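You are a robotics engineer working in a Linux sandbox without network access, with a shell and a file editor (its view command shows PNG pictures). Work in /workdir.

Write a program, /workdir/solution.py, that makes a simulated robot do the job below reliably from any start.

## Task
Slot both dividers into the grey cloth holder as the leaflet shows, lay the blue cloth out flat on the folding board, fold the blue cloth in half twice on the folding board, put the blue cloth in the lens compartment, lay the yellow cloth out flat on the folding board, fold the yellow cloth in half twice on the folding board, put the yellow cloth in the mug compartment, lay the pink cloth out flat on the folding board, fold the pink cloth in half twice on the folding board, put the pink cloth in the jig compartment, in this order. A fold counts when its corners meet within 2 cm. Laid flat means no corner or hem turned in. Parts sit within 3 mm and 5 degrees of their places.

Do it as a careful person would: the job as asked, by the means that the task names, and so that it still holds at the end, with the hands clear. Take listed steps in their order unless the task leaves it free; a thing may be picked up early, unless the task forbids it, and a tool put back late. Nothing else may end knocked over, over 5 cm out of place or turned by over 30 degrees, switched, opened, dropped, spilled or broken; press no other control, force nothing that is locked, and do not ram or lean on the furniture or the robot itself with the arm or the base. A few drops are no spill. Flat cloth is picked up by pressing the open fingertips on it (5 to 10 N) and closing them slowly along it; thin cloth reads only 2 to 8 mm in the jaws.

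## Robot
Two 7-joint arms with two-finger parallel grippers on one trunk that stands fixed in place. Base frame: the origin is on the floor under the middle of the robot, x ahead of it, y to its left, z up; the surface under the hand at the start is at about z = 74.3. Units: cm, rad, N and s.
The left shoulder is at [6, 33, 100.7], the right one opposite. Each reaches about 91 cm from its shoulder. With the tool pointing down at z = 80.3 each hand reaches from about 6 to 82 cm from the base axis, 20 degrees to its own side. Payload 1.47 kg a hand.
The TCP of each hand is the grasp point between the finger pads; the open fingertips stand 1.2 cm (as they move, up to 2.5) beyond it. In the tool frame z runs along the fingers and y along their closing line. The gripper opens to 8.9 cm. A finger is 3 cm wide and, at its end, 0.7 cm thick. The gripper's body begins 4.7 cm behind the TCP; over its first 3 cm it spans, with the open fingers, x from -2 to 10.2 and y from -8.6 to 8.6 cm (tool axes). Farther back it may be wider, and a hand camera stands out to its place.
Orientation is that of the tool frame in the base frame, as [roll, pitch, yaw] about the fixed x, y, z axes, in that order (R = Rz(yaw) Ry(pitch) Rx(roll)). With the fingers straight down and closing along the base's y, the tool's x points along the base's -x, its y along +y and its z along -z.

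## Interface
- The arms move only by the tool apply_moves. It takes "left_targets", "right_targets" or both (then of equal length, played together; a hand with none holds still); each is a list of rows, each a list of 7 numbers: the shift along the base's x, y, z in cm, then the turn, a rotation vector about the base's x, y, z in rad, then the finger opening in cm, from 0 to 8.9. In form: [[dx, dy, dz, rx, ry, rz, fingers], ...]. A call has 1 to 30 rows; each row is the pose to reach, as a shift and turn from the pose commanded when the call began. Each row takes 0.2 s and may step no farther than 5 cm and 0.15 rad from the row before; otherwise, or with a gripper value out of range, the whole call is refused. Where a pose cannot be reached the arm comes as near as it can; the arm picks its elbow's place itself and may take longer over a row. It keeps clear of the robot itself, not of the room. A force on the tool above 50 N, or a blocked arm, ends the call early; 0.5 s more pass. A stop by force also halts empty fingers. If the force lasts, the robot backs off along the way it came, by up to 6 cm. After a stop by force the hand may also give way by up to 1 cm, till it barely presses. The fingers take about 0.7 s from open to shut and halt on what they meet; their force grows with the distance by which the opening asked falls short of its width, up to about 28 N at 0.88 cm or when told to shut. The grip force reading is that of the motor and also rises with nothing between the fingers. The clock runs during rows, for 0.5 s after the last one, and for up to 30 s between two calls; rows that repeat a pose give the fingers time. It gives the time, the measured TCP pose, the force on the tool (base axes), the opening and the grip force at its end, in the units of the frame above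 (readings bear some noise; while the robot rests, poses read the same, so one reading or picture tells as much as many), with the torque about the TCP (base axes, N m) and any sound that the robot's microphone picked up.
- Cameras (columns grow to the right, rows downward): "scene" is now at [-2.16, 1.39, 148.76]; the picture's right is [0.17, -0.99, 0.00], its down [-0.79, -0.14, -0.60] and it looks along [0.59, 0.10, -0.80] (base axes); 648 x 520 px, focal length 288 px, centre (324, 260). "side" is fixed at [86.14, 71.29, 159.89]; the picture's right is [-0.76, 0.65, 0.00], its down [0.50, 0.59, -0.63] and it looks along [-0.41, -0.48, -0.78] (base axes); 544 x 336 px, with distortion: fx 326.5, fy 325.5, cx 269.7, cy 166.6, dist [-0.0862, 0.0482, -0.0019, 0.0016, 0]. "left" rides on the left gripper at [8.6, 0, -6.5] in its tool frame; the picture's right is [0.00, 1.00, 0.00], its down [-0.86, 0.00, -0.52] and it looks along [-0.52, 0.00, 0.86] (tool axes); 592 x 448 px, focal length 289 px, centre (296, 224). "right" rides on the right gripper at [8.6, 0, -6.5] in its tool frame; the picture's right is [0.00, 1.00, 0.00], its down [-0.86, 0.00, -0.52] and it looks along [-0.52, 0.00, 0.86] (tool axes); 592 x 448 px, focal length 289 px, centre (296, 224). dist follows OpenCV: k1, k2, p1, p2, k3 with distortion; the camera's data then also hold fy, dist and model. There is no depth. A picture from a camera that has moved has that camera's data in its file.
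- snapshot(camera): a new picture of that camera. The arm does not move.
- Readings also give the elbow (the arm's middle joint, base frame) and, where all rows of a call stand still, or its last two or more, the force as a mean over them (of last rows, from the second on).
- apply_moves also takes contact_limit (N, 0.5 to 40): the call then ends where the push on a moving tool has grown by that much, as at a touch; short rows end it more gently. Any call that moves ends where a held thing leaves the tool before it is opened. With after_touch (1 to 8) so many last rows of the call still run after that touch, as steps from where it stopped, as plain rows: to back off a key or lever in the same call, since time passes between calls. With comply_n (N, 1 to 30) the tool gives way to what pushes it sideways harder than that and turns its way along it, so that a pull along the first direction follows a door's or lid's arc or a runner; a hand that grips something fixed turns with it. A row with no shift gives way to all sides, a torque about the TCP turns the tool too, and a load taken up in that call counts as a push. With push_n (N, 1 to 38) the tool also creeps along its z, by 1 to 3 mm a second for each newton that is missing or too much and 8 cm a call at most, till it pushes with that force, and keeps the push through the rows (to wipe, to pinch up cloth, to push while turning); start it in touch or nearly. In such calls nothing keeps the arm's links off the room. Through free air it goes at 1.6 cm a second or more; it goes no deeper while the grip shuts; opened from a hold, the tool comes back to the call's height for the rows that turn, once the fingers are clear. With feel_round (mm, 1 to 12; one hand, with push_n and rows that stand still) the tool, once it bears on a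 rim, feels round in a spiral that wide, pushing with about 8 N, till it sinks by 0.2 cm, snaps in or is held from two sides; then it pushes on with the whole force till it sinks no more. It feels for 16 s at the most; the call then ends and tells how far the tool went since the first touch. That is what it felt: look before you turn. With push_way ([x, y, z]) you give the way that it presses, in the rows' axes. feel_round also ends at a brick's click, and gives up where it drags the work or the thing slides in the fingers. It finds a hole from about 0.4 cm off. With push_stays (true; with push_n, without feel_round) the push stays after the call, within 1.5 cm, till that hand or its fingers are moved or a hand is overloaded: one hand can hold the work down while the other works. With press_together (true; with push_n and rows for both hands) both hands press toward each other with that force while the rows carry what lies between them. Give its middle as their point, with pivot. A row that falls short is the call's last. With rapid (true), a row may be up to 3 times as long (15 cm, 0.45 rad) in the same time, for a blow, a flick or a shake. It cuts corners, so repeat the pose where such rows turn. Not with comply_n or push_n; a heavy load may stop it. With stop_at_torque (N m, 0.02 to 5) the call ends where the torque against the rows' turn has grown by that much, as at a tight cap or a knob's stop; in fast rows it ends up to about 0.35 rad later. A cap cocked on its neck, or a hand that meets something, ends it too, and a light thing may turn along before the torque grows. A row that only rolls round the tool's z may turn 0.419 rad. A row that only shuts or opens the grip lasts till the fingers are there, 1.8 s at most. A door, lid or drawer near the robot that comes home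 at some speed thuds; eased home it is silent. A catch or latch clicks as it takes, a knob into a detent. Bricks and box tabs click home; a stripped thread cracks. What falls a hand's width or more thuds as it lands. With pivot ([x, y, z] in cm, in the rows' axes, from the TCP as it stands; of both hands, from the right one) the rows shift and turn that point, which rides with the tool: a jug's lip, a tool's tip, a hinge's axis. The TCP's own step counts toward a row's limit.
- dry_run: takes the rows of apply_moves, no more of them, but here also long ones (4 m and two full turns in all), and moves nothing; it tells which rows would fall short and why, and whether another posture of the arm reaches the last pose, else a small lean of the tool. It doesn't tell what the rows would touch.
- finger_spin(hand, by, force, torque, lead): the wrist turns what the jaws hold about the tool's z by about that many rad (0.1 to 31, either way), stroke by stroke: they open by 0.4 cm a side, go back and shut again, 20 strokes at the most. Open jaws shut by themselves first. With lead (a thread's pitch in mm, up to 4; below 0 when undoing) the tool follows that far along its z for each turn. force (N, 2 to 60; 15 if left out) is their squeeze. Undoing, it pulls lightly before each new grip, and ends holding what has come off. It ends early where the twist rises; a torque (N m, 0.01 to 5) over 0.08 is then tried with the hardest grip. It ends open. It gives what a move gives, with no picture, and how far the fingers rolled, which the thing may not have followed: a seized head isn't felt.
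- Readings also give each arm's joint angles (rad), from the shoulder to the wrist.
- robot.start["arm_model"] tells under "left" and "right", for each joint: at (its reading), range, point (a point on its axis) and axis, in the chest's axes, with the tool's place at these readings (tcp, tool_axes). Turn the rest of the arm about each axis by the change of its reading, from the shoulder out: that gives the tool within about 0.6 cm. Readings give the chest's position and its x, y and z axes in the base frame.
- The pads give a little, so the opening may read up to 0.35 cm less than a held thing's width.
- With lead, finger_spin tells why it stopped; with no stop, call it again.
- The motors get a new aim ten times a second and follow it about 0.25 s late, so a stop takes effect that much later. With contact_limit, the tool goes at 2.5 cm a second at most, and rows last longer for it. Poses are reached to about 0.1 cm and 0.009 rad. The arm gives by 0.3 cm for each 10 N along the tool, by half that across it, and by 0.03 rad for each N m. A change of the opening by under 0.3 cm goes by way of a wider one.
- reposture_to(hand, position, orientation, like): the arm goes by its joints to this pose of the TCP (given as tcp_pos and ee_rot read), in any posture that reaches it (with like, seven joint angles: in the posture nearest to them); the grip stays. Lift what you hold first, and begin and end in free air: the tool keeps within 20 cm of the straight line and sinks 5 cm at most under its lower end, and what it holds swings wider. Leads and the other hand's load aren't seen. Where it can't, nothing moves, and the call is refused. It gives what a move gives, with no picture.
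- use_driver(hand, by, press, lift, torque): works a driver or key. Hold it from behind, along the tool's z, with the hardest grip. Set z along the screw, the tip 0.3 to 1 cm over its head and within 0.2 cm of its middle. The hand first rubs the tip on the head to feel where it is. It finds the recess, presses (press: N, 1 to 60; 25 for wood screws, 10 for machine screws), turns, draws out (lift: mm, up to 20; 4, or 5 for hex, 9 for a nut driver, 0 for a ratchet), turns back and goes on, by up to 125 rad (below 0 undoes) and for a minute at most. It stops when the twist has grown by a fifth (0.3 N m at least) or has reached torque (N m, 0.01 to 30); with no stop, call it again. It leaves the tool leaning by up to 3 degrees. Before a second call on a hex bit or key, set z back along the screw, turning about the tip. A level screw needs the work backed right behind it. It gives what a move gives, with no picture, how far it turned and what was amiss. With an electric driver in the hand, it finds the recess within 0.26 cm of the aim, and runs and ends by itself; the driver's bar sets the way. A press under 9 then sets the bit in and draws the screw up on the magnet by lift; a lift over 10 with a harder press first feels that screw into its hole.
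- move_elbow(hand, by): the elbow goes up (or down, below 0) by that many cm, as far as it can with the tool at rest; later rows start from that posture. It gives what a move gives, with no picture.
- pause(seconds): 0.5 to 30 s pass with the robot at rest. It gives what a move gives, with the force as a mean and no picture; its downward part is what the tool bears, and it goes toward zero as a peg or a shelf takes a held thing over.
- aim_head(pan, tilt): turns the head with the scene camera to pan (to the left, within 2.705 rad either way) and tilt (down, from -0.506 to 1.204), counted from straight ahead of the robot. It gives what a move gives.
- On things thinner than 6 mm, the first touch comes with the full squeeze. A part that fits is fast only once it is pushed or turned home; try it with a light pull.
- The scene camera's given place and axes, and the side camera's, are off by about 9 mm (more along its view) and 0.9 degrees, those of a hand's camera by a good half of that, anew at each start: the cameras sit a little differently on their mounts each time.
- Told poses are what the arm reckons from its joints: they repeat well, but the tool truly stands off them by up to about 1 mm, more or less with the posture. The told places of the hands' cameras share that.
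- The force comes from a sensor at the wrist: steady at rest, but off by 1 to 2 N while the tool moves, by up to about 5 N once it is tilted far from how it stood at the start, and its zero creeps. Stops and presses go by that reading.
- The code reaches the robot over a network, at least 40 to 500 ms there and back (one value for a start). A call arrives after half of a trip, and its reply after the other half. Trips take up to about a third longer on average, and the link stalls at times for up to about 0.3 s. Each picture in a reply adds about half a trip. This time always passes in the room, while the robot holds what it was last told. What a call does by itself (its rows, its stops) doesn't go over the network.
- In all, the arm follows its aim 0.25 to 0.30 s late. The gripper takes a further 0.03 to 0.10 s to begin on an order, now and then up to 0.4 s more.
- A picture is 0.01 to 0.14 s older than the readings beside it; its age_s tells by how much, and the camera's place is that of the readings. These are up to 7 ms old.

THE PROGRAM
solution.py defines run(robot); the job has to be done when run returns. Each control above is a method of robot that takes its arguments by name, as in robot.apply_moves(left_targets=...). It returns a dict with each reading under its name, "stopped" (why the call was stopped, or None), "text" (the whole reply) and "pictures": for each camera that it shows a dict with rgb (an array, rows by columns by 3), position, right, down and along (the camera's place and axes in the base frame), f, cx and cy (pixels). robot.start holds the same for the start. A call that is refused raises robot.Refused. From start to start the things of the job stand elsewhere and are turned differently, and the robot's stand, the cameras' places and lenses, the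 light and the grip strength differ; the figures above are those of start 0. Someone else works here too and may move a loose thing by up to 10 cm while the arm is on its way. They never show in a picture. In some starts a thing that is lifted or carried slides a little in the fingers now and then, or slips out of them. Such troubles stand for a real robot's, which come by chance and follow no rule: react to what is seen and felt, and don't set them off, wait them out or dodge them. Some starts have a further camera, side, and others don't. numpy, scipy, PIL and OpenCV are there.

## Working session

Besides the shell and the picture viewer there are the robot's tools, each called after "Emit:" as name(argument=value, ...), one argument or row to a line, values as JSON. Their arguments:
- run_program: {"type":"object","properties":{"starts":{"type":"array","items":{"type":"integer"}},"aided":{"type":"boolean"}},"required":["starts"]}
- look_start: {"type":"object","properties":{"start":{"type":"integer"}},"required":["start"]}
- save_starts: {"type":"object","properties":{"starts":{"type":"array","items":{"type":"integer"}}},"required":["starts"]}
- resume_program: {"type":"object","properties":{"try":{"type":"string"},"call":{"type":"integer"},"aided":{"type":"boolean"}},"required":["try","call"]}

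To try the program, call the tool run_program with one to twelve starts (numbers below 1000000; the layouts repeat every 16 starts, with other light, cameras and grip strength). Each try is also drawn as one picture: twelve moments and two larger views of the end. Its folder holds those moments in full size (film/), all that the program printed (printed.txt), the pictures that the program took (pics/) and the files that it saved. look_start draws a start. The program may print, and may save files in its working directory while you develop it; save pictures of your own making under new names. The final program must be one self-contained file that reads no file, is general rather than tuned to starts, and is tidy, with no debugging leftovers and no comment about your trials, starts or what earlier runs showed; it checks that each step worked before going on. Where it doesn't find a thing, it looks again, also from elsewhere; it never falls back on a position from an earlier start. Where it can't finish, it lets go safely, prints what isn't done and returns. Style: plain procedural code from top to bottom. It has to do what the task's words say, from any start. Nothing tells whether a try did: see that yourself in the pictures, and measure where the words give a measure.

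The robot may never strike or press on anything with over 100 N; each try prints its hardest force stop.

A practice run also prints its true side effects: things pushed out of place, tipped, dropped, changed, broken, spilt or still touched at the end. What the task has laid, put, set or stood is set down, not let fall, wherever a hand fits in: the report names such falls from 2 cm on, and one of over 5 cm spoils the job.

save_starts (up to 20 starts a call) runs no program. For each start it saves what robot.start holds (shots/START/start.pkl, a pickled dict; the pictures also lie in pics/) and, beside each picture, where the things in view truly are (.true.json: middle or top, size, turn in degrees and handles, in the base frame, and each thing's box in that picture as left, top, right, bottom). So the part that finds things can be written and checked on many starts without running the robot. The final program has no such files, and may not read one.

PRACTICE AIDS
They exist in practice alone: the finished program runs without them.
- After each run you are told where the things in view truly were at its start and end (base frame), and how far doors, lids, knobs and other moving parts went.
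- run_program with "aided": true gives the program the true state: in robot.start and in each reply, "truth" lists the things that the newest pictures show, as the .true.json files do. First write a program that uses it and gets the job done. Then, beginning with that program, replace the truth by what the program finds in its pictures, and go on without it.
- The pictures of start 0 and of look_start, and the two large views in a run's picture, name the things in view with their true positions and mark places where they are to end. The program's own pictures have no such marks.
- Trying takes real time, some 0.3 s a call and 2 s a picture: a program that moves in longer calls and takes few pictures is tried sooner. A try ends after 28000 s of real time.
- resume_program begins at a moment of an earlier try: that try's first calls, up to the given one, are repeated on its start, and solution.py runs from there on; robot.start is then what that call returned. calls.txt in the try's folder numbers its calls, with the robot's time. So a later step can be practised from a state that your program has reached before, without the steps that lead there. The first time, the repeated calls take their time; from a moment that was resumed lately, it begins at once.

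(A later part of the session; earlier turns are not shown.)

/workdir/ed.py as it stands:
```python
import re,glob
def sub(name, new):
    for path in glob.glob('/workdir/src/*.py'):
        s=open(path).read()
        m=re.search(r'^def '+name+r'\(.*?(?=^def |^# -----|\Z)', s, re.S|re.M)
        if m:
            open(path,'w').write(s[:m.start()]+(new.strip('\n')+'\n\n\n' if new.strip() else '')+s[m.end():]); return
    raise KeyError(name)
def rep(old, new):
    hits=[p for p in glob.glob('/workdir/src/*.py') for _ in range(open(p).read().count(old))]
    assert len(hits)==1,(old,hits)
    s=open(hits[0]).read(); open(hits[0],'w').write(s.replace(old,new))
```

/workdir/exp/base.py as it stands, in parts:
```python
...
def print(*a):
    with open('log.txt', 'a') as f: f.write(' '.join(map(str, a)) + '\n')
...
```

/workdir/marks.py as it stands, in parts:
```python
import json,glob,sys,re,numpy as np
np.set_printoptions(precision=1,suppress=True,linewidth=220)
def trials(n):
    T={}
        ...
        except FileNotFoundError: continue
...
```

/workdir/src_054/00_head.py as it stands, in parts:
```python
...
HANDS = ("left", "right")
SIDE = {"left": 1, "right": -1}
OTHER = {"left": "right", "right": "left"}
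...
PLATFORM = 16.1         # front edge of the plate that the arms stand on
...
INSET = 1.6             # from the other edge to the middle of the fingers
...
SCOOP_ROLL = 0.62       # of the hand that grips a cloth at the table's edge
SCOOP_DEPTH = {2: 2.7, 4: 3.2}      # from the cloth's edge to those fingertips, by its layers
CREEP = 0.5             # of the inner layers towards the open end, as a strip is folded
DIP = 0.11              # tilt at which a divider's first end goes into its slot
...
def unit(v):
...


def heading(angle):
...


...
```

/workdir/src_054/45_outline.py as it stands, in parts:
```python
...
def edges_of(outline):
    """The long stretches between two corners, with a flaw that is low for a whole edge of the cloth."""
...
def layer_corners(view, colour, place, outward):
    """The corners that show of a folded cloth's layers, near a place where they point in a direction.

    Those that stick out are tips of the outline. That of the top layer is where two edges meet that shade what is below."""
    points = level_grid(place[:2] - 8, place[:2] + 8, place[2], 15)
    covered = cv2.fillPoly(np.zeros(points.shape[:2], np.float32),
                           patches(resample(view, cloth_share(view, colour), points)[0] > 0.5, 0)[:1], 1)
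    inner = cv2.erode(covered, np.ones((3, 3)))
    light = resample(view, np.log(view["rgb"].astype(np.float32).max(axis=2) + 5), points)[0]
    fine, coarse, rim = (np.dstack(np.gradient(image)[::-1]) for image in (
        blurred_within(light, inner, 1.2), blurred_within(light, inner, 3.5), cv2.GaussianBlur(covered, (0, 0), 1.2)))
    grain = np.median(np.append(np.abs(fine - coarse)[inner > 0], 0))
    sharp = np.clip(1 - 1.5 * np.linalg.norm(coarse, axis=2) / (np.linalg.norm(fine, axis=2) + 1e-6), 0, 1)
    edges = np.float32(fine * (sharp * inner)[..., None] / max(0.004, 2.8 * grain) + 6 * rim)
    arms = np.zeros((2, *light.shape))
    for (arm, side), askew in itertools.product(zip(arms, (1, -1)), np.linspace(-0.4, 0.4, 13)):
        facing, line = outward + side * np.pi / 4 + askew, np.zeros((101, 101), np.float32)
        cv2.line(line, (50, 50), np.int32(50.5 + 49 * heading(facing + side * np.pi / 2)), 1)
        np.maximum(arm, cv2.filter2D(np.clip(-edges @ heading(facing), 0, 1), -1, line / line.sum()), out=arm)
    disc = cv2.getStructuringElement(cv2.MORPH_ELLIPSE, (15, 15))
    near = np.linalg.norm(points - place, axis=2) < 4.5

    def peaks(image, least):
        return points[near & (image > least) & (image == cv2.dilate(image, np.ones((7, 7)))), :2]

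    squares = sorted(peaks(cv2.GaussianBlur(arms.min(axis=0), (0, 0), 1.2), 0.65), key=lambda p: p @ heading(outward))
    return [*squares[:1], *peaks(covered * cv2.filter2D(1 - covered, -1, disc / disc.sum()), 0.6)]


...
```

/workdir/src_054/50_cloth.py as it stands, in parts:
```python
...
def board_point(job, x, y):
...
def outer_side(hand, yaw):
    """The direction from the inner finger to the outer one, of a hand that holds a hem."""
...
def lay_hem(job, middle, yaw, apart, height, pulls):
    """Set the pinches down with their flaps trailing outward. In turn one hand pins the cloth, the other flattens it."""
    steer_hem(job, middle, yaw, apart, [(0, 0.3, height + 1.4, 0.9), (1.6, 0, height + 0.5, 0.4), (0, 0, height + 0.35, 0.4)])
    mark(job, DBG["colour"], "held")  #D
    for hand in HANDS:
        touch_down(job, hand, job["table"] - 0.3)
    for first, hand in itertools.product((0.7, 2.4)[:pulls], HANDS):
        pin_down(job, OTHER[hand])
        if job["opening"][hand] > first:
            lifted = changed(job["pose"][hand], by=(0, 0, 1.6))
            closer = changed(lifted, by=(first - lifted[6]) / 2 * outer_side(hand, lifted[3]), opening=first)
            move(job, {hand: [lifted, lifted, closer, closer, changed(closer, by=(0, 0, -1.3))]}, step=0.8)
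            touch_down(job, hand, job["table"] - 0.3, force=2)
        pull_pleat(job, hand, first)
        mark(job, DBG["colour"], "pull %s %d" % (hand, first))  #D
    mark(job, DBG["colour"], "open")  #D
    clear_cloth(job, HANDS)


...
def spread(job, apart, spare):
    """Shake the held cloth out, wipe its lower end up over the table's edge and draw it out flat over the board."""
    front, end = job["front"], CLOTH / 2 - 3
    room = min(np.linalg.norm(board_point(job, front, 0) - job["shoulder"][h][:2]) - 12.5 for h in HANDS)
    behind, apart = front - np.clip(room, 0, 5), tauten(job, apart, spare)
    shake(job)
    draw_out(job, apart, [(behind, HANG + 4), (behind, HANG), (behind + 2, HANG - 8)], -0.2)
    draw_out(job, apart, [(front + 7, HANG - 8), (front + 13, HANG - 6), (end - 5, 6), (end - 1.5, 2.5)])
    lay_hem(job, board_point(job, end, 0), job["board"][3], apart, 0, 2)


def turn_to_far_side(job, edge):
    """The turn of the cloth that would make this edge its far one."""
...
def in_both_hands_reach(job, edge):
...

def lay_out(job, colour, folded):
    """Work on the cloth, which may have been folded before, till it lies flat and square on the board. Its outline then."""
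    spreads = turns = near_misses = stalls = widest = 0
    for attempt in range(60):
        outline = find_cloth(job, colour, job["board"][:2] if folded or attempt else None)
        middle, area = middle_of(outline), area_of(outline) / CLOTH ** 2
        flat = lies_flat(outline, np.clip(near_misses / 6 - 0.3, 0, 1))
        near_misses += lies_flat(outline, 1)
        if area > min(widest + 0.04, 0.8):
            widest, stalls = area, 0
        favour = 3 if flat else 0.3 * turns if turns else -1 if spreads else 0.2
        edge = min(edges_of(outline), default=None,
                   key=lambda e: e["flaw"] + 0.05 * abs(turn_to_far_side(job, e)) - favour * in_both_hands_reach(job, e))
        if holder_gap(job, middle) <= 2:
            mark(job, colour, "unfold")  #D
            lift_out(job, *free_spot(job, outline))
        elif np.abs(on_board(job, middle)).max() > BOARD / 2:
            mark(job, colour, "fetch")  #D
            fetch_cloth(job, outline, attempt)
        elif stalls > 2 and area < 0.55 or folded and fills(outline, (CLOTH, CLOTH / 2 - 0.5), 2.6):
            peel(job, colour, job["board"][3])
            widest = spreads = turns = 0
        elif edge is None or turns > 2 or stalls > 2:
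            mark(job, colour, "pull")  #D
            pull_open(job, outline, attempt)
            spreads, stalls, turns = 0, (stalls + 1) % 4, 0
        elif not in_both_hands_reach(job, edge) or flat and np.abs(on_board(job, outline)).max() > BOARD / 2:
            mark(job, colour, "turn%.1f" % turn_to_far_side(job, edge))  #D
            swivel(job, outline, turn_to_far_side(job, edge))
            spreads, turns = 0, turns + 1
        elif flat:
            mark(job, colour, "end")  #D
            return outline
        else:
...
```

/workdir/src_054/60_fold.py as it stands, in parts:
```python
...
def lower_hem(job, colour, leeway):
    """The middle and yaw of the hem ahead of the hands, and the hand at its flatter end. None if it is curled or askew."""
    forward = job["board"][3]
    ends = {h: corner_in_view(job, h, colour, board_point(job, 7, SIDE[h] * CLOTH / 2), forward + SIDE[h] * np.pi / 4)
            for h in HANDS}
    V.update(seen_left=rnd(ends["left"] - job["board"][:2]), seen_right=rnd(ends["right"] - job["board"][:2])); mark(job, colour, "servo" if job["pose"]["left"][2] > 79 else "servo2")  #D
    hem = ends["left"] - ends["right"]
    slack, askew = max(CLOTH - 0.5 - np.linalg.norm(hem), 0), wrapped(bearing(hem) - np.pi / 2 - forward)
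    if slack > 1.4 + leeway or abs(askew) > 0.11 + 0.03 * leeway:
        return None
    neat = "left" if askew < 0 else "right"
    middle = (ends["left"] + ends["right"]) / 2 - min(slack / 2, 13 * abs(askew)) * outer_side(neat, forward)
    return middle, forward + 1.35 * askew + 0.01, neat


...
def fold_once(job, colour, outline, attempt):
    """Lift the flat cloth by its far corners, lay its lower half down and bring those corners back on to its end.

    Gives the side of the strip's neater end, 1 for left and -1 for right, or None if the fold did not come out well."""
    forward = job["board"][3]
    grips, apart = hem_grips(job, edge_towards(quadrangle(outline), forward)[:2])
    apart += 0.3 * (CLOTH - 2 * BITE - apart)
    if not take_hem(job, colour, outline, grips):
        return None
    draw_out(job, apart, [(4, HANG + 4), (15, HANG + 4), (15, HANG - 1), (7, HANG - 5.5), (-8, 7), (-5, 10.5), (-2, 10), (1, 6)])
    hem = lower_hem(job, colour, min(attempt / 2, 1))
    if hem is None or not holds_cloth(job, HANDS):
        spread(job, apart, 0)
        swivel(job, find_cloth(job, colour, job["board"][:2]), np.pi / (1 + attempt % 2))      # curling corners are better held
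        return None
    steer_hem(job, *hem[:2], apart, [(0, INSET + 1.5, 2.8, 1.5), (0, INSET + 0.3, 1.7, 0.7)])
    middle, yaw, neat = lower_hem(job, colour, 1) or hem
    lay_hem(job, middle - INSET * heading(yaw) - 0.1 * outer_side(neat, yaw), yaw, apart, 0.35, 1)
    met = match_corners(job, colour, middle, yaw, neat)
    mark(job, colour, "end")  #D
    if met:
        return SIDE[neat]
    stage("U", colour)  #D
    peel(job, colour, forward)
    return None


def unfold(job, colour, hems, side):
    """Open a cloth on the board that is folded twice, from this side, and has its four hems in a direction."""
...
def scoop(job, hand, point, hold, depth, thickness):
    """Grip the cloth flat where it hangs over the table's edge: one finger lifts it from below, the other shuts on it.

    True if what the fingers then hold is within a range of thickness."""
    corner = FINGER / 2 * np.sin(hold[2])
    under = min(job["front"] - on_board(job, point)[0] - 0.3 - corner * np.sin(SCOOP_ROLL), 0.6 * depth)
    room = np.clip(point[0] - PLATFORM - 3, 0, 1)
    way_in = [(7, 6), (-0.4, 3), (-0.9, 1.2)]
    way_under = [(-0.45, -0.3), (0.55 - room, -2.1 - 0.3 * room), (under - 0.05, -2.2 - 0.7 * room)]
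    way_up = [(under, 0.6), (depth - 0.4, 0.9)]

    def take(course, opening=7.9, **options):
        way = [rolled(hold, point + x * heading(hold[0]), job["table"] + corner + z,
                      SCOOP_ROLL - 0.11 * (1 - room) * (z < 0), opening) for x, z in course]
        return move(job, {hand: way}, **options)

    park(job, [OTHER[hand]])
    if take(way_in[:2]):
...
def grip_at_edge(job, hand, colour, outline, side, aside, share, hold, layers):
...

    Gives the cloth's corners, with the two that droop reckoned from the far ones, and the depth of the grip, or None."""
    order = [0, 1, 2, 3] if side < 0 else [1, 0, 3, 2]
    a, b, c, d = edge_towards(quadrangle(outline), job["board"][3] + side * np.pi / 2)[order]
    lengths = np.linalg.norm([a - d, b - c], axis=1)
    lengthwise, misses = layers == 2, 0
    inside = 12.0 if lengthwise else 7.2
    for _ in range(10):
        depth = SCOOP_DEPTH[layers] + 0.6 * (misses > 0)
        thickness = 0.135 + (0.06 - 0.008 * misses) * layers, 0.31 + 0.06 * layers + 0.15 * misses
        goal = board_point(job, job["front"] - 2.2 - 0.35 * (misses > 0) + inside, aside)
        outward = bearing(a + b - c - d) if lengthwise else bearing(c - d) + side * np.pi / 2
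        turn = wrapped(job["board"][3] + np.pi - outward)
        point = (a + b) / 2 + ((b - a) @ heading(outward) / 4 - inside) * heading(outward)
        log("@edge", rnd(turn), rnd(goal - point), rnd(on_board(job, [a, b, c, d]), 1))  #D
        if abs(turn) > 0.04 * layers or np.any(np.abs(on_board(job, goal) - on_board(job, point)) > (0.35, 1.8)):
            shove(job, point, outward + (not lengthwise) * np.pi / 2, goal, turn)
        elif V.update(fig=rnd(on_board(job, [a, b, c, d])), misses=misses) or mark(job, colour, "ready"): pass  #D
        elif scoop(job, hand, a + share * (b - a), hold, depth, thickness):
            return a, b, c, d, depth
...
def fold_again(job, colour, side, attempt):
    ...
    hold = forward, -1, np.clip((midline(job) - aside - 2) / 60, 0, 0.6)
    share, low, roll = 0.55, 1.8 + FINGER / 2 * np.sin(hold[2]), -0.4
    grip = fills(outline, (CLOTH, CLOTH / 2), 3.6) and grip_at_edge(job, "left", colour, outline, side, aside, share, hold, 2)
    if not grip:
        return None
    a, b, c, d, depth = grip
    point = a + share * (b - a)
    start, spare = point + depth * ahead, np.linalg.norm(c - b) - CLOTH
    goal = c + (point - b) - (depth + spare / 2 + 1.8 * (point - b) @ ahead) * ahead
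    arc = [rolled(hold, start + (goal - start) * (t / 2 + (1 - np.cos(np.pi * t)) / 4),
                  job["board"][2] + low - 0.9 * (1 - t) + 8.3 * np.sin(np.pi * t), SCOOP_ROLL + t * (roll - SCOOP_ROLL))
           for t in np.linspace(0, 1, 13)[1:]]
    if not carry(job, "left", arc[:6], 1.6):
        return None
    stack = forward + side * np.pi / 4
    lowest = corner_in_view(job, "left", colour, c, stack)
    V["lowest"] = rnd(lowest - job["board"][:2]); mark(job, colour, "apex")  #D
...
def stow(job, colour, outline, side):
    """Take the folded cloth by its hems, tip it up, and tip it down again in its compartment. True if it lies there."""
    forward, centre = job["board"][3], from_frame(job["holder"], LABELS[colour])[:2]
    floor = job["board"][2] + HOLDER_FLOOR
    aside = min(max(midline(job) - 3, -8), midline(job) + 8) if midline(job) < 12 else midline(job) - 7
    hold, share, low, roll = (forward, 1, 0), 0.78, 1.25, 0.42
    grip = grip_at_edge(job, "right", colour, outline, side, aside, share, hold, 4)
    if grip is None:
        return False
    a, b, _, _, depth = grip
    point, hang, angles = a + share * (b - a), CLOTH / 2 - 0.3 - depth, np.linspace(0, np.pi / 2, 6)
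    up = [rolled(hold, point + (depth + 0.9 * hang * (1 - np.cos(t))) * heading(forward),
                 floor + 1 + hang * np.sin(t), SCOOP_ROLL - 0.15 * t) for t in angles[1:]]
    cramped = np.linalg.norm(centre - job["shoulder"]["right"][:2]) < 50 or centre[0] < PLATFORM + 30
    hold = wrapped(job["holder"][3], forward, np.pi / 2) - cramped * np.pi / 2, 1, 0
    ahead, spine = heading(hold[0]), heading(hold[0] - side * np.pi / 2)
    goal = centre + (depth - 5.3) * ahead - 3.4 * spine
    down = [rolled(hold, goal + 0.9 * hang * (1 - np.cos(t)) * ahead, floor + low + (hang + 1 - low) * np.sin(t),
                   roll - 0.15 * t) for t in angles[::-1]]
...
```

```bash
cd /workdir && cat > /tmp/e1.py <<'EOF'
import sys; sys.path.insert(0,'/workdir')
from ed import *
rep("1 - 1.5 * np.linalg.norm(coarse","1 - 1.25 * np.linalg.norm(coarse")
rep("max(0.004, 2.8 * grain)","max(0.005, 3 * grain)")
rep("CREEP = 0.5 ","CREEP = 0.9 ")
rep("SCOOP_DEPTH = {2: 2.7, 4: 3.2}      # from the cloth's edge to those fingertips, by its layers","SCOOP_DEPTH = 3.15      # from the cloth's edge to those fingertips")
rep("forward + 1.35 * askew + 0.01, neat","forward + 1.35 * askew + 0.01 - 0.015 * SIDE[neat], neat")
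rep("lay_hem(job, middle - INSET * heading(yaw) - 0.1 * outer_side(neat, yaw), yaw, apart, 0.35, 1)",
    "lay_hem(job, middle - (INSET - 0.5) * heading(yaw) - 0.1 * outer_side(neat, yaw), yaw, apart, 0.35, [OTHER[neat], neat])")
rep('lay_hem(job, board_point(job, end, 0), job["board"][3], apart, 0, 2)','lay_hem(job, board_point(job, end, 0), job["board"][3], apart, 0, HANDS * 2)')
rep("for first, hand in itertools.product((0.7, 2.4)[:pulls], HANDS):","for first, hand in zip((0.7, 0.7, 2.4, 2.4), pulls):")
EOF
python3 /tmp/e1.py; grep -n "def park" -A22 src/30_survey.py; python3 u.py 54 | cut -c1-420 | head -70
```

```text
107:def parked(job, hand):
108-    """A pose that leaves the board to the other hand and in view of the head."""
109-    place = from_frame(job["board"], [-3, 36 * SIDE[hand], 30])
110-    return pose(place, place[2], azimuth(job, hand, place), opening=WIDE)
111-
112-
113:def park(job, hands=HANDS):
114-    ways = {h: parked(job, h) for h in hands}
115-    ways = {h: q for h, q in ways.items() if np.linalg.norm((q - job["pose"][h])[:3]) > 2}
116-    if ways:
117-        move(job, ways)
118-    for hand in hands:
119-        untwist(job, hand)
120-
121-
122-def head_search(job, finder):
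123-    """What the finder makes of the head's picture, turning the head if need be, or None."""
124-    found = finder(look(job, "scene"))
125-    if found is None:
126-        first = job["reply"]["head pan, tilt"]
127-        for pan in (0.45, -0.45, 0.9, -0.9):
128-            job["robot"].aim_head(pan=first[0] + pan, tilt=first[1])
129-            found = finder(look(job, "scene"))
130-            if found is not None:
131-                break
132-        job["robot"].aim_head(pan=first[0], tilt=first[1])
133-    return found
134-
135-
208b0 f47t59s82 flat99 F1 0.4 0.6 F2 12.8 P30[0.14 0.68][0.14 0.25] P39[0.14 0.75][0.14 0.93][0.14 0.72] @743
208b1 t65s68t56s59t68t70s72t69t70s71t72t72s73p69t72s70t70t71s73t70t71s71p69s66t71s72t93s94 @2331
209b0 f53t92s93 flat99 F1 0.6 0.8 F2 1.1 S 0.5 (1.3) @656
209y0 f28t55s59t72s76 flat99 F1 0.9 0.2 F2 1.7 S 2.7 (2.7)u28 P26[0.14 0.23] P40[0.14 0.44][0.04 0.08] @1389
209y1 t47s46t55s56t89s88 flat97 F1 2.9 0.4 F2 3.6 S 4.1 (4.2) @2016
209p0 f99t94s93 flat99 F1 1.4 1.0 @2275
210b0 f44t62s70 flat99 F1 1.3 1.9 P49[0.10 0.25] @434
210b1 s72 flat99 F1 1.1 0.2 F2 0.8 @919
210b2 p28p27s36t32s31t41s45s50 P52[0.10 0.68][0.14 0.68][0.14 0.32]t32s33t28s33t50t52s52t51s53t95s95 flat96 F1 1.5 1.4 F2 1.2 S 2.7 (2.7)u24 @2284
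212b0 f50s82t97s97 flat99 F1 0.6 1.1 F2 2.9 P27[0.14 0.81][0.14 0.68][0.14 0.92] P49[0.04 0.75][0.14 0.20] @775
212b1 s76 flat97 F1 0.9 0.6 F2 2.6 P28[0.14 0.20] P45[0.14 0.75][0.14 0.16] @1101
212b2 t56s56s57t60t60s59 P57[0.04 0.96][0.14 0.23]s32t39s40t40s41t42s42 P39[0.14 0.64][0.14 0.85][0.14 0.75]t44s44t44s47t61s63 @2364
213b0 f44s88 flat99 F1 0.4 1.0 F2 1.6 S 1.5 (1.6) @521
213y0 f30t64s70t96s96 flat97 F1 1.7 0.9 F2 1.2 S 1.8 (1.9) @1011
213p0 f32t73t75t74p75s83 flat99 F1 0.4 1.4 F2 1.3 S 0.9 (0.9) @1508
214b0 f50s82 flat99 F1 1.1 0.2 F2 1.0 S 1.6 (1.6) @782
214y0 f31t71s74 flat99 F1 0.3 0.6 F2 0.8 S 1.1 (1.2) @1171
214p0 f52t85s85t99s99t99s99 flat99 @1650
214p1 s99t96 flat99 F1 0.0 0.9 F2 1.4 S 1.4 (1.4) @2061
215b0 f44t87s87 flat99 F1 0.8 1.0 F2 0.9 S 1.3 (1.5) @519
215y0 f32s62t99s99 flat99 F1 1.4 0.7 F2 1.3 S 1.5 (1.6) @979
215p0 f49t92s93 flat99 F1 1.0 0.8 F2 1.7 S 2.1 (2.1) @1356
217b0 f47s80 flat99 F1 0.9 0.4 F2 2.4 P30[0.14 0.21] P45[0.14 0.21] @670
217b1 s53t73s73 flat98 F1 1.2 1.3 F2 1.7 S 1.8 (1.9) @1175
217y0 f32t56s57 flat99 F1 0.6 0.9 F2 1.4 S 2.4 (2.4) @1582
217p0 f51t86s87 flat99 F1 1.0 1.0 F2 1.4 S 2.1 (2.2) @2003
219b0 f52s98 flat99 F1 0.9 0.4 F2 1.1 S 1.3 (1.3) @571
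219y0 f32s59t91s92 flat99 F1 0.8 0.4 F2 1.3 S 1.9 (1.9) @1079
219p0 f52t85s85 flat98 F1 0.1 1.2 F2 2.0 P27[0.14 0.33] P50[0.04 0.23] @1551
219p1 s76 flat99 F1 0.9 0.1 F2 2.6 P28[0.14 0.92][0.14 0.92][0.14 0.68] P45[0.10 0.29] @2003
219p2 s33t46s47t82 @2268
221b0 f52t76s76t88s88 flat99 F1 0.6 0.5 F2 1.4 S 1.0 (1.2) @816
221y0 f32t51s53t67t71t75p80s91 flat96 @1328
221y1  flat97 F1 0.7 0.5 F2 1.4 S 1.1 (1.4) @1717
221p0 f49t88s88 flat99 F1 0.8 0.7 F2 1.2 S 2.0 (2.4) @2174
222b0 f46t83s83 flat99 F1 1.0 0.9 F2 1.5 S 1.7 (1.7) @504
222y0 f33s56t78s79t89s90 flat98 F1 0.9 1.1 F2 1.6 S 1.7 (1.7) @1003
222p0 f99t91s92 flat99 @1221
222p1  flat99 F1 1.4 0.5 F2 3.1 P27[0.14 0.36] P42[0.14 0.73][0.14 0.21] @1495
222p2 s68t96 flat98 F1 1.1 1.7 F2 1.7 S 2.7 (2.7) @1791
223b0 f49s85t78t78s79t87s89 flat97 F1 0.4 0.9 F2 0.9 S 1.4 (1.4) @756
223y0 f33f36s63 flat99 F1 0.5 0.9 F2 0.7 S 0.7 (1.3) @1113
223p0 f54t90s92 flat99 @1348
223p1  flat99 F1 0.4 1.8 F2 0.9 S 0.8 (1.1) @1628
```

```bash
cd /workdir && python3 d37.py 54
```

```text
215y0 L m1 err -0.9 -0.1 K3 -0.6| b-a -0.3 spare  0.2 c-K0  0.5 c-K1 -0.1| slid pinch  0.0 apex  0.0 end  0.0 seen -0.2 | grip len  3.9 flap  2.6  ang -0.00
214b0 L m1 err -0.8  0.2 K3 -0.9| b-a  0.5 spare -0.6 c-K0 -0.3 c-K1 -0.0| slid pinch -0.1 apex -0.1 end  0.1 seen -0.2 | grip len  3.5 flap  2.5  ang 0.01
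221y1 R m2 err -0.7  0.3 K3 -1.1| b-a -0.4 spare -0.3 c-K0 -0.3 c-K1  0.1| slid pinch  0.0 apex  0.0 end  0.1 seen -0.3 | grip len  3.5 flap  2.9  ang 0.01
221p0 R m1 err -0.7 -0.3 K3 -1.2| b-a -0.0 spare -0.5 c-K0 -0.1 c-K1  0.5| slid pinch  0.0 apex  0.0 end  0.1 seen -0.6 | grip len  3.7 flap  2.7  ang 0.01
222p2 R m0 err -0.5 -0.1 K3  0.0| b-a  0.1 spare  0.1 c-K0  0.5 c-K1 -0.2| slid pinch -0.6 apex -0.6 end -0.5 seen -0.5 | grip len  3.6 flap  2.3  ang -0.00
217y0 R m0 err -0.4 -0.2 K3 -0.3| b-a -0.3 spare -0.1 c-K0 -0.3 c-K1 -0.2| slid pinch -0.4 apex -0.4 end -0.4 seen -0.4 | grip len  3.2 flap  2.7  ang 0.02
219y0 L m0 err -0.2 -0.3 K3 -0.1| b-a -0.0 spare -0.3 c-K0  0.0 c-K1  0.1| slid pinch -0.6 apex -0.6 end -0.5 seen -0.7 | grip len  3.6 flap  2.6  ang -0.01
223p1 R m0 err -0.2 -0.3 K3  0.2| b-a  0.7 spare -0.1 c-K0 -0.1 c-K1  0.3| slid pinch -0.2 apex -0.2 end -0.1 seen -0.3 | grip len  2.6 flap  3.0  ang -0.02
210b2 R m0 err -0.0  0.2 K3 -0.3| b-a -0.2 spare -0.3 c-K0  0.0 c-K1  1.0| slid pinch  0.0 apex  0.0 end  0.0 seen -0.3 | grip len  3.3 flap  2.6  ang -0.03
209b0 R m2 err -0.0  0.3 K3 -0.4| b-a -0.5 spare -0.3 c-K0 -0.1 c-K1  0.4| slid pinch  0.0 apex  0.0 end  0.0 seen -0.1 | grip len  3.8 flap  3.1  ang 0.01
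213p0 R m0 err  0.1 -0.8 K3  0.7| b-a  0.9 spare  0.3 c-K0  0.4 c-K1  0.0| slid pinch -0.1 apex -0.1 end -0.1 seen -0.1 | grip len  2.6 flap  2.8  ang -0.02
213b0 L m0 err  0.2 -0.0 K3 -0.8| b-a  0.8 spare -0.6 c-K0 -0.1 c-K1  0.5| slid pinch -0.6 apex -0.6 end -0.5 seen -1.3 | grip len  3.5 flap  2.1  ang 0.02
214y0 R m1 err  0.2 -0.0 K3 -0.1| b-a -0.1 spare -0.3 c-K0 -0.3 c-K1  0.0| slid pinch  0.0 apex  0.0 end  0.0 seen  0.0 | grip len  3.4 flap  3.3  ang -0.01
209y0 L m0 err  0.3 -0.7 K3 -0.2| b-a  1.4 spare -0.4 c-K0 -0.1 c-K1  0.0| slid pinch  0.0 apex  0.0 end  0.0 seen -0.1 | grip len  2.5 flap  2.0  ang -0.04
221b0 L m1 err  0.3 -0.3 K3 -0.5| b-a  1.3 spare -0.5 c-K0 -0.2 c-K1 -0.2| slid pinch -0.1 apex -0.1 end  0.0 seen  0.6 | grip len  3.2 flap  1.9  ang -0.04
210b1 L m2 err  0.3 -0.1 K3  0.6| b-a  1.0 spare -0.1 c-K0  0.2 c-K1  0.0| slid pinch -0.5 apex -0.5 end -0.4 seen -0.9 | grip len  3.8 flap  3.7  ang -0.00
212b1 L m0 err  0.4 -1.0 K3 -0.6| b-a  1.0 spare -0.3 c-K0 -0.1 c-K1  0.4| slid pinch -0.3 apex -0.3 end -0.1 seen -0.4 | grip len  2.8 flap  2.0  ang -0.00
223b0 R m0 err  0.4 -0.2 K3  0.4| b-a -0.4 spare -0.3 c-K0 -0.2 c-K1  0.0| slid pinch  0.0 apex  0.0 end  0.1 seen -0.1 | grip len  3.1 flap  3.4  ang -0.02
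217p0 R m0 err  0.5  0.4 K3  0.7| b-a -0.5 spare -0.1 c-K0  0.1 c-K1  0.3| slid pinch -0.2 apex -0.2 end -0.1 seen -0.5 | grip len  3.3 flap  3.8  ang -0.01
223y0 R m0 err  0.5  0.2 K3  0.3| b-a -0.3 spare -0.3 c-K0 -0.2 c-K1  0.2| slid pinch -0.1 apex -0.1 end -0.1 seen -0.3 | grip len  3.1 flap  3.3  ang -0.01
219b0 L m0 err  0.5  0.4 K3  0.1| b-a  0.9 spare -0.7 c-K0  0.3 c-K1  0.8| slid pinch  0.0 apex  0.0 end  0.4 seen  0.1 | grip len  3.3 flap  2.2  ang -0.01
219p0 R m0 err  0.5 -0.3 K3 -0.2| b-a -0.9 spare  0.0 c-K0  0.2 c-K1  0.2| slid pinch -0.7 apex -0.8 end -0.7 seen -1.1 | grip len  4.0 flap  3.1  ang 0.01
215p0 R m1 err  0.7  0.2 K3 -0.4| b-a -0.9 spare  0.6 c-K0  0.3 c-K1  1.2| slid pinch -0.7 apex -0.7 end -0.5 seen -0.6 | grip len  4.2 flap  3.3  ang -0.01
217b1 L m0 err  0.7  0.6 K3  1.3| b-a -0.2 spare -0.2 c-K0  1.1 c-K1 -0.0| slid pinch -0.3 apex -0.3 end -0.3 seen -0.7 | grip len  4.5 flap  3.3  ang -0.02
215b0 R m0 err  0.7  0.0 K3  0.6| b-a -0.1 spare -0.4 c-K0  0.0 c-K1  0.8| slid pinch  0.0 apex  0.0 end  0.1 seen  0.0 | grip len  3.2 flap  3.3  ang -0.02
213y0 L m0 err  0.8 -0.4 K3  0.3| b-a  1.8 spare -0.3 c-K0 -0.2 c-K1  0.3| slid pinch  0.0 apex  0.0 end  0.2 seen  0.3 | grip len  2.1 flap  2.2  ang -0.04
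214p1 R m0 err  0.9 -0.3 K3  0.7| b-a -0.5 spare -0.2 c-K0  0.1 c-K1  0.2| slid pinch -0.1 apex  0.0 end  0.0 seen  0.0 | grip len  3.5 flap  3.4  ang -0.03
217b0 R m1 err  0.9  0.3 K3 -0.5| b-a  0.8 spare -0.6 c-K0 -0.2 c-K1  0.8| slid pinch  0.0 apex  0.0 end  0.1 seen -0.1 | grip len  3.4 flap  2.7  ang 0.01
222b0 R m0 err  1.0  0.5 K3  1.0| b-a -0.0 spare -0.3 c-K0  0.2 c-K1  0.3| slid pinch -0.3 apex -0.3 end -0.3 seen -0.3 | grip len  3.6 flap  3.3  ang -0.01
222y0 R m0 err  1.0  0.0 K3  0.9| b-a -0.1 spare -0.3 c-K0  0.2 c-K1  1.0| slid pinch -0.2 apex -0.2 end -0.1 seen -0.2 | grip len  3.5 flap  3.4  ang -0.02
219p1 L m0 err  1.2 -0.8 K3  0.3| b-a  1.7 spare -0.2 c-K0  0.2 c-K1  0.4| slid pinch -1.0 apex -1.0 end -0.7 seen -0.7 | grip len  3.4 flap  2.1  ang -0.02
212b0 R m2 err  1.4 -1.2 K3  0.8| b-a -0.5 spare -0.3 c-K0 -0.1 c-K1  0.2| slid pinch -0.2 apex -0.2 end -0.2 seen -0.0 | grip len  3.8 flap  4.1  ang -0.03
32 [[-0.3, 0.11, -0.52, -2.24, -0.04, -0.53, 0.22], [-0.04, -0.28, -0.47, 0.66, -0.06, 0.12, -0.04], [-0.1, -0.12, 0.11, -2.14, -0.42, -0.2, 0.09]] mean [0.29, -0.13, 0.02] sd [0.59, 0.44, 0.63] [0.5, 0.37, 0.46] [1.0, 0.21, -0.23, -0.11, 0.34, -0.31, 0.25] [0.0, 0.73, 0.25, 0.16, 0.47, 0.38, 0.97]
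```

```bash
cd /workdir && cat > /tmp/e2.py <<'EOF'
import sys; sys.path.insert(0,'/workdir')
from ed import *
rep("middle - (INSET - 0.5) * heading(yaw)","middle - (INSET - 0.6) * heading(yaw)")
rep("""        depth = SCOOP_DEPTH[layers] + 0.6 * (misses > 0)
        thickness = 0.135 + (0.06 - 0.008 * misses) * layers, 0.31 + 0.06 * layers + 0.15 * misses
        goal = board_point(job, job["front"] - 2.2 - 0.35 * (misses > 0) + inside, aside)
""","""        depth = SCOOP_DEPTH + 0.1 * layers * (misses > 0)
        thickness = (0.1125 - 0.008 * misses) * layers - 0.075, 0.31 + 0.06 * layers + 0.15 * misses
        overhang = min(2.2 + 0.35 * (misses > 0), board_point(job, job["front"], aside)[0] - PLATFORM - 2.9)
        goal = board_point(job, job["front"] - overhang + inside, aside)
""")
rep("""    room = np.clip(point[0] - PLATFORM - 3, 0, 1)
    way_in = [(7, 6), (-0.4, 3), (-0.9, 1.2)]
    way_under = [(-0.45, -0.3), (0.55 - room, -2.1 - 0.3 * room), (under - 0.05, -2.2 - 0.7 * room)]
""","""    room, tight = np.clip(point[0] - PLATFORM - 3, 0, 1), max(PLATFORM + 2.9 - point[0], 0)
    way_in = [(7, 6), (tight - 0.4, 3), (tight - 0.9, 1.2)]
    way_under = [(tight - 0.45, -0.3), (tight + 0.55 - room, -2.1 - 0.3 * room), (under - 0.05, -2.2 - 0.7 * room)]
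""")
rep("(depth + spare / 2 + 1.8 * (point - b) @ ahead) * ahead","(depth + 0.2 + spare / 2 + 1.8 * (point - b) @ ahead) * ahead")
rep("""    if grip is None:
        return False
    a, b, _, _, depth = grip""","""    if grip is None:
        unfold(job, colour, forward + np.pi, side)
        return False
    a, b, _, _, depth = grip""")
EOF
python3 /tmp/e2.py; python3 lc.py 54:208b:8:18,54:212b:9:18 9 5.0
```

```text
36
```

```bash
cd /workdir && cat lc.py | tail -12; ls -t view | head -3
```

```text
    im=np.clip(np.where(mask[...,None],np.clip((g/med-1)*2+1,0.15,2)[...,None]*np.array([140,140,140]),[60,90,60]),0,255).astype(np.uint8)
    for q in p['T'].get(c+' cloth',{}).get('own_corners',[]):
        u=(on_level(p,project(p,q),74.5)[:2]-mid+half)*k; cv2.circle(im,tuple(int(x) for x in u.round()),2,(255,0,0),-1)
    return label(up(im),text)
if __name__=='__main__':
  ims=[]; n=int(sys.argv[2]); k=float(sys.argv[3])
  for a in sys.argv[1].split(','):
    r,s,c,first,cnt=re.match(r'(\d+):(\d+)(\D):(-?\d+):(\d+)',a).groups(); c={'b':'blue','y':'yellow','p':'pink'}[c]
    d=f'/workdir/runs/{int(r):03d}_start{s}'
    M=[m for m in map(json.loads,open(d+'/marks.jsonl')) if m['c']==c and re.match('fetch|pull$|turn|spread|unfold|wipe|end|peel|flap|over',m['tag'])][int(first):][:int(cnt)]
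    ims+=[ctile(load(f"{d}/p{m['pic']:03d}.pkl"),c,k,f"{s}{c[0]}{m['round']} {m['pic']} {m['tag']}") for m in M]
  mont(ims,'/workdir/view/a.png',n,1); print(len(ims))
a.png
b.png
o2
```

View /workdir/view/a.png

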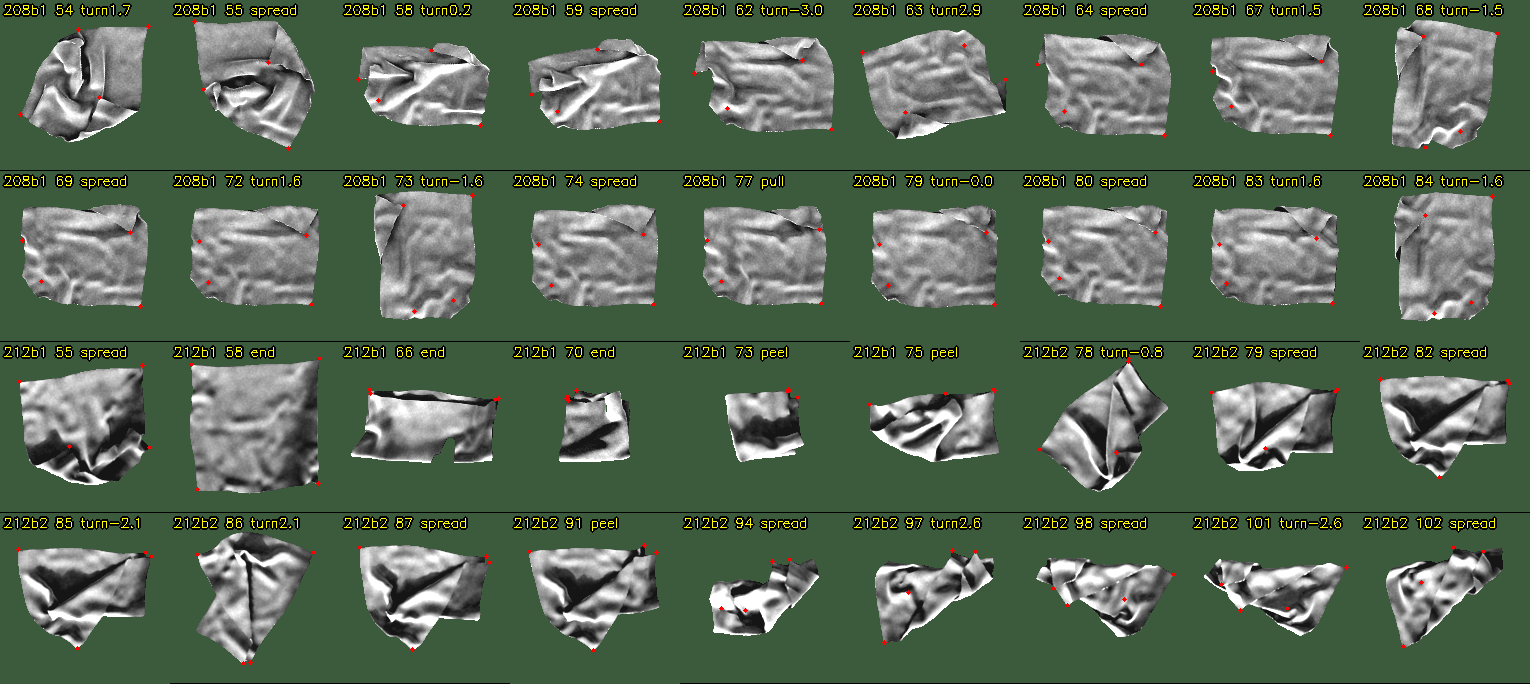

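```bash
cd /workdir && cat > /tmp/e3.py <<'EOF'
import sys; sys.path.insert(0,'/workdir')
from ed import *
rep("""        favour = 3 if flat else 0.3 * turns if turns else -1 if spreads else 0.2
        edge = min(edges_of(outline), default=None,
                   key=lambda e: e["flaw"] + 0.05 * abs(turn_to_far_side(job, e)) - favour * in_both_hands_reach(job, e))
""","""        favour = 3 if flat or turns else 0.2 if not spreads else -1 if area > 0.85 else -3
        edge = best_edge(job, outline, favour, 0.3 * stalls * heading(2.4 * attempt))
""")
rep("elif stalls > 2 and area < 0.55 or","elif stalls > 3 and area < 0.55 or")
rep("elif edge is None or turns > 2 or stalls > 2:","elif edge is None or turns > 2 or stalls > 4:")
rep("(stalls + 1) % 4","(stalls + 1) % 6")
rep('''def lay_out(job, colour, folded):''','''def best_edge(job, outline, favour, whim):
    """The edge by which to spread the cloth, or None. One within reach has a favour; so has one that runs along the whim."""
    return min(edges_of(outline), default=None,
               key=lambda edge: edge["flaw"] + 0.05 * abs(turn_to_far_side(job, edge))
               - favour * in_both_hands_reach(job, edge) - whim @ unit(edge["ends"][1] - edge["ends"][0]))


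def lay_out(job, colour, folded):''')
EOF
python3 /tmp/e3.py; cat > t20.py <<'EOF'
# how often was a turn followed by another turn, and what came of it
import glob,json,sys,re
for n in sys.argv[1].split(','):
  for d in sorted(glob.glob(f'runs/{int(n):03d}_*')):
    try: M=[json.loads(l) for l in open(d+'/marks.jsonl')]
    except: continue
    M=[m for m in M if m['stage']=='L' and re.match('fetch|pull$|turn|spread|end|peel',m['tag'])]
    for i,(a,b) in enumerate(zip(M,M[1:])):
      if a['tag'][:4]==b['tag'][:4]=='turn' and a['round']==0: print(d[5:],a['c'],[(m['tag'],m['open']) for m in M[i-1:i+5]])
EOF
python3 t20.py 52,53,54
```

```text
052_start204 yellow [('spread', 0.64), ('turn-2.4', 0.65), ('turn0.0', 0.63)]
052_start207 blue [('spread', 0.9), ('turn-1.6', 0.91), ('turn0.1', 0.93), ('spread', 0.94), ('end', 0.98), ('spread', 0.94)]
054_start213 pink [('fetch', 0.32), ('turn-2.0', 0.73), ('turn-1.8', 0.75), ('turn1.4', 0.74), ('pull', 0.75), ('spread', 0.83)]
054_start213 pink [('turn-2.0', 0.73), ('turn-1.8', 0.75), ('turn1.4', 0.74), ('pull', 0.75), ('spread', 0.83), ('end', 1.0)]
054_start221 yellow [('spread', 0.53), ('turn2.9', 0.67), ('turn2.0', 0.71), ('turn-1.1', 0.75), ('pull', 0.8), ('spread', 0.91)]
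054_start221 yellow [('turn2.9', 0.67), ('turn2.0', 0.71), ('turn-1.1', 0.75), ('pull', 0.8), ('spread', 0.91), ('end', 0.96)]
054_start223 blue [('spread', 0.85), ('turn1.4', 0.78), ('turn-1.4', 0.78), ('spread', 0.79), ('turn-1.6', 0.87), ('spread', 0.89)]
```

```bash
cd /workdir && cat t18.py; cat exp/dbg.py; cat st.py | head -40
```

```text
from t16 import *
if not os.path.exists('/tmp/cl2.pkl'):
    X=list(closeups([50,51,52,54],['F2','S']))+list(matches([52,54])); Y=[]
    for name,c,p,G,place,out in X:
        points = level_grid(place[:2] - 8, place[:2] + 8, place[2], 15)
        cov=cv2.fillPoly(np.zeros(points.shape[:2], np.float32),patches(resample(p, cloth_share(p, c), points)[0] > 0.5, 0)[:1], 1)
        G=on_level(p,project(p,G),place[2])
        Y.append((name,G,place,out,np.float32(points),cov,resample(p, np.log(p["rgb"].astype(np.float32).max(axis=2) + 5), points)[0]))
    pickle.dump(Y,open('/tmp/cl2.pkl','wb'))
Y=pickle.load(open('/tmp/cl2.pkl','rb'))
def top(place,outward,points,covered,light,k=1.0,thr=0.006,noise=3.4,lev=0.65,b2=3.5,sk=0.4,arm=49):
    inner = cv2.erode(covered, np.ones((3, 3)))
    fine,coarse, rim = (np.dstack(np.gradient(image)[::-1]) for image in (
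        blurred_within(light, inner, 1.2), blurred_within(light, inner, b2), cv2.GaussianBlur(covered, (0, 0), 1.2)))
    grain = np.median(np.append(np.abs((fine-coarse)[inner > 0]), 0))
    steps=fine*np.clip(1-k*np.linalg.norm(coarse,axis=2)/(np.linalg.norm(fine,axis=2)+1e-6),0,1)[...,None] if k else fine-coarse
    edges = steps * inner[..., None] / max(thr, noise * grain) + 6 * rim
    arms = np.zeros((2, *light.shape))
    for (a, side), askew in itertools.product(zip(arms, (1, -1)), np.linspace(-sk, sk, 13)):
        facing, line = outward + side * np.pi / 4 + askew, np.zeros((101, 101), np.float32)
        cv2.line(line, (50, 50), np.int32(50.5 + arm * heading(facing + side * np.pi / 2)), 1)
        np.maximum(a, cv2.filter2D(np.float32(np.clip(-edges @ heading(facing), 0, 1)), -1, line / line.sum()), out=a)
    near = np.linalg.norm(points - place, axis=2) < 4.5
    im=cv2.GaussianBlur(arms.min(axis=0), (0, 0), 1.2)
    return sorted(points[near & (im > lev) & (im == cv2.dilate(im, np.ones((7, 7)))), :2], key=lambda p: p @ heading(outward))[:1]
if __name__=='__main__':
  for kw in eval(sys.argv[1]):
    s=str(kw)
    for kind in (True,False):
        E=[]
        for name,G,place,out,*r in Y:
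            if name.endswith('M')!=kind: continue
            T=top(place,out,*r,**kw)
            E.append((np.min(np.linalg.norm(G[:,:2]-T[0],axis=1)),np.linalg.norm(T[0]-G[-1,:2])) if T else (9,9))
        s+='\n   %s n %d none %d false %s missed %s'%('M' if kind else 'F2S',len(E),sum(e[0]==9 for e in E),sorted(round(float(e[0]),1) for e in E if .8<e[0]<9),sorted(round(float(e[1]),1) for e in E if e[0]<=.8 and e[1]>.9))
    print(s)
import time, pickle, builtins
def log(*a):
    with open("log.txt", "a") as f: f.write(" ".join(map(str, a)) + "\n")
def rnd(a, n=2): return np.round(np.asarray(a, float), n).tolist()
DBG = {"n": 0, "truth": None, "calls": 0}
_send = send
def send(job, rows, **options):
    import inspect
    t = time.time()
    r = _send(job, rows, **options)
    DBG["truth"] = r.get("truth") or DBG["truth"]; DBG["calls"] += 1
    who = ">".join([f.function for f in inspect.stack(0)[1:5] if f.function not in ("move", "g", "<module>", "_run_code", "_run_module_as_main")][:2][::-1])
    s = f"  #{DBG['calls']} [{who}] t={r['time']}"
    for h in rows:
        s += f" | {h[0]} {rnd(job['pose'][h][:6])} F={r[h+'_wrist_force']} o={r[h+'_opening']} g={r[h+'_grasp_force']}"
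        if DBG.get("joints"): s += f" T={r[h+'_ft_torque']} j={rnd(r[h+'_joint angles'])}"
    extra = [l[:170] for l in r["text"].split("\n") if not l.startswith(("time", "stops so far", "left_", "right_", "chest", "head pan", "left joints", "right joints"))]
    extra = ["TOUCH" if "changed by as much as was asked" in e else "!! " + e for e in extra]
    log(s, *extra)
    if DBG.get('show'): show(DBG['show'])
    return r
_photo = photo
def photo(job, camera):
    r = job["robot"].snapshot(camera=camera); DBG["calls"] += 1
    p = dict(r["pictures"][camera], camera=camera)
    DBG["truth"] = r.get("truth") or DBG["truth"]
    DBG["n"] += 1
    p["id"] = DBG["n"]
    d = dict(p, truth=r.get("truth"), mount={h: m.copy() for h, m in job["mount"].items()}, pose={h: q.copy() for h, q in job["pose"].items()}, tag=DBG.get("tag"),
             known={k: job[k] for k in ("board", "holder", "shoulder", "tint") if k in job})
    d["rgb"] = cv2.imencode(".png", p["rgb"])[1]
    pickle.dump(d, open(f"p{DBG['n']:03d}.pkl", "wb"))
    log(f"  #{DBG['calls']} photo p{DBG['n']:03d} {camera} {DBG.get('tag')}")
    return p
def truth(name):
    T = DBG["truth"]
    for t in (T["things"] if isinstance(T, dict) else T or []):
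        if t["name"] == name: return t
def show(name):
    t = truth(name)
    log("   TRUTH", name, None if t is None else {k: t[k] for k in t if k not in ("name", "box", "size")})
def short(r):
    if isinstance(r, np.ndarray): return rnd(r) if r.size < 20 else r.shape
    if isinstance(r, (float, np.floating)): return round(float(r), 2)
    if isinstance(r, np.bool_): return bool(r)
    if isinstance(r, (tuple, list)): return [short(x) for x in r[:6]]
    if isinstance(r, dict): return "view" if "rgb" in r else "job" if "robot" in r else {k: short(x) for k, x in r.items()}
    return r
def traced(*names):
    for name in names:
        def wrap(f, name):
            def g(*a, **k):
                old = DBG.get("tag"); DBG["tag"] = name
                try: r = f(*a, **k)
                finally: DBG["tag"] = old
                log("@" + name, *[x for x in a if isinstance(x, str)], "->", str(short(r)).replace(",", "").replace("'", "")[:300]); return r
            return g
        globals()[name] = wrap(globals()[name], name)
def layout():
    return int(np.argmin(np.linalg.norm(np.array([[50.0, 13.5, 42.8, 45.5], [50.0, -1.5, 42.3, 26.6], [40.0, -21.5, 33.3, 11.3], [50.0, 13.5, 42.8, 45.9], [45.0, -6.5, 35.3, 20.9], [45.0, 3.5, 35.7, 30.3], [50.0, 3.5, 42.0, 37.3], [45.0, -1.5, 37.6, 30.0], [45.0, 3.5, 39.4, 35.0], [45.0, 3.5, 37.0, 34.0], [45.0, 3.5, 38.0, 36.1], [45.0, 3.5, 36.4, 34.9], [50.0, 13.5, 40.8, 45.5], [40.0, -31.5, 34.0, 3.1], [50.0, 8.5, 44.8, 41.0], [55.0, 3.5, 50.0, 34.2]]) - (truth("folding board")["top"][:2] + truth("blue cloth")["centre"][:2]), axis=1)))
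from marks import *
D=lambda K,n=2:np.linalg.norm((K[:,None]-K[None])[...,:n],axis=2).max()
def rounds(n):
    for d in sorted(glob.glob(f'/workdir/runs/{int(n):03d}_*'),key=lambda d:int(d.split('start')[-1])):
        try: A=[json.loads(l) for l in open(d+'/marks.jsonl')]
        except FileNotFoundError: continue
        for m in A: m['K']=np.array(m['K'])
        for c in ('blue','yellow','pink'):
            for r in range(20):
                L=[m for m in A if m['c']==c and m['round']==r]
                if L: yield '%3d%s%d'%(L[0]['start'],c[0],r),L,{(m['stage'],m['tag']):m for m in L}
def idx(t):
    K=t['L','end']['K']; return [int(np.argmax(K[:,0]*sx+K[:,1]*sy)) for sx,sy in ((-1,1),(1,1),(1,-1),(-1,-1))]
if __name__=='__main__':
  for name,L,t in rounds(sys.argv[1]):
    acts=''.join(m['tag'][0]+('%d'%min(99,100*m['open']) if len(sys.argv)>2 else '') for m in L if m['stage']=='L' and re.match('fetch|pull$|turn|spread|unfold|wipe|comb|over',m['tag']))
    s=name+' %-6s'%acts
    if ('L','end') in t: s+=' %.2f'%t['L','end']['open']; i=idx(t)
    if ('F1','end') in t:
        K=t['F1','end']['K'][i]; s+=' F1 %s |%s z%.1f'%(f((K[1]-K[0])[:2]),f((K[2]-K[3])[:2]),K[:,2].max())
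    elif ('F1','servo') in t: V=t['F1','servo']['V']; s+=' abort %s %s'%(f(V['seen_left']),f(V['seen_right']))
    if ('F2','end') in t:
        K=t['F2','end']['K'][i]; s+=' F2 %s z%.1f D %.1f'%(f((K[3]-K[0])[:2]),K[:,2].max(),D(K))
    if ('S','end') in t: K=t['S','end']['K']; s+=' S %.1f (%.1f)'%(D(K),D(K,3))
    print(s,'@%d'%L[-1]['t'],*[L[-1]['V'].get(k) for k in sys.argv[3:]])
```

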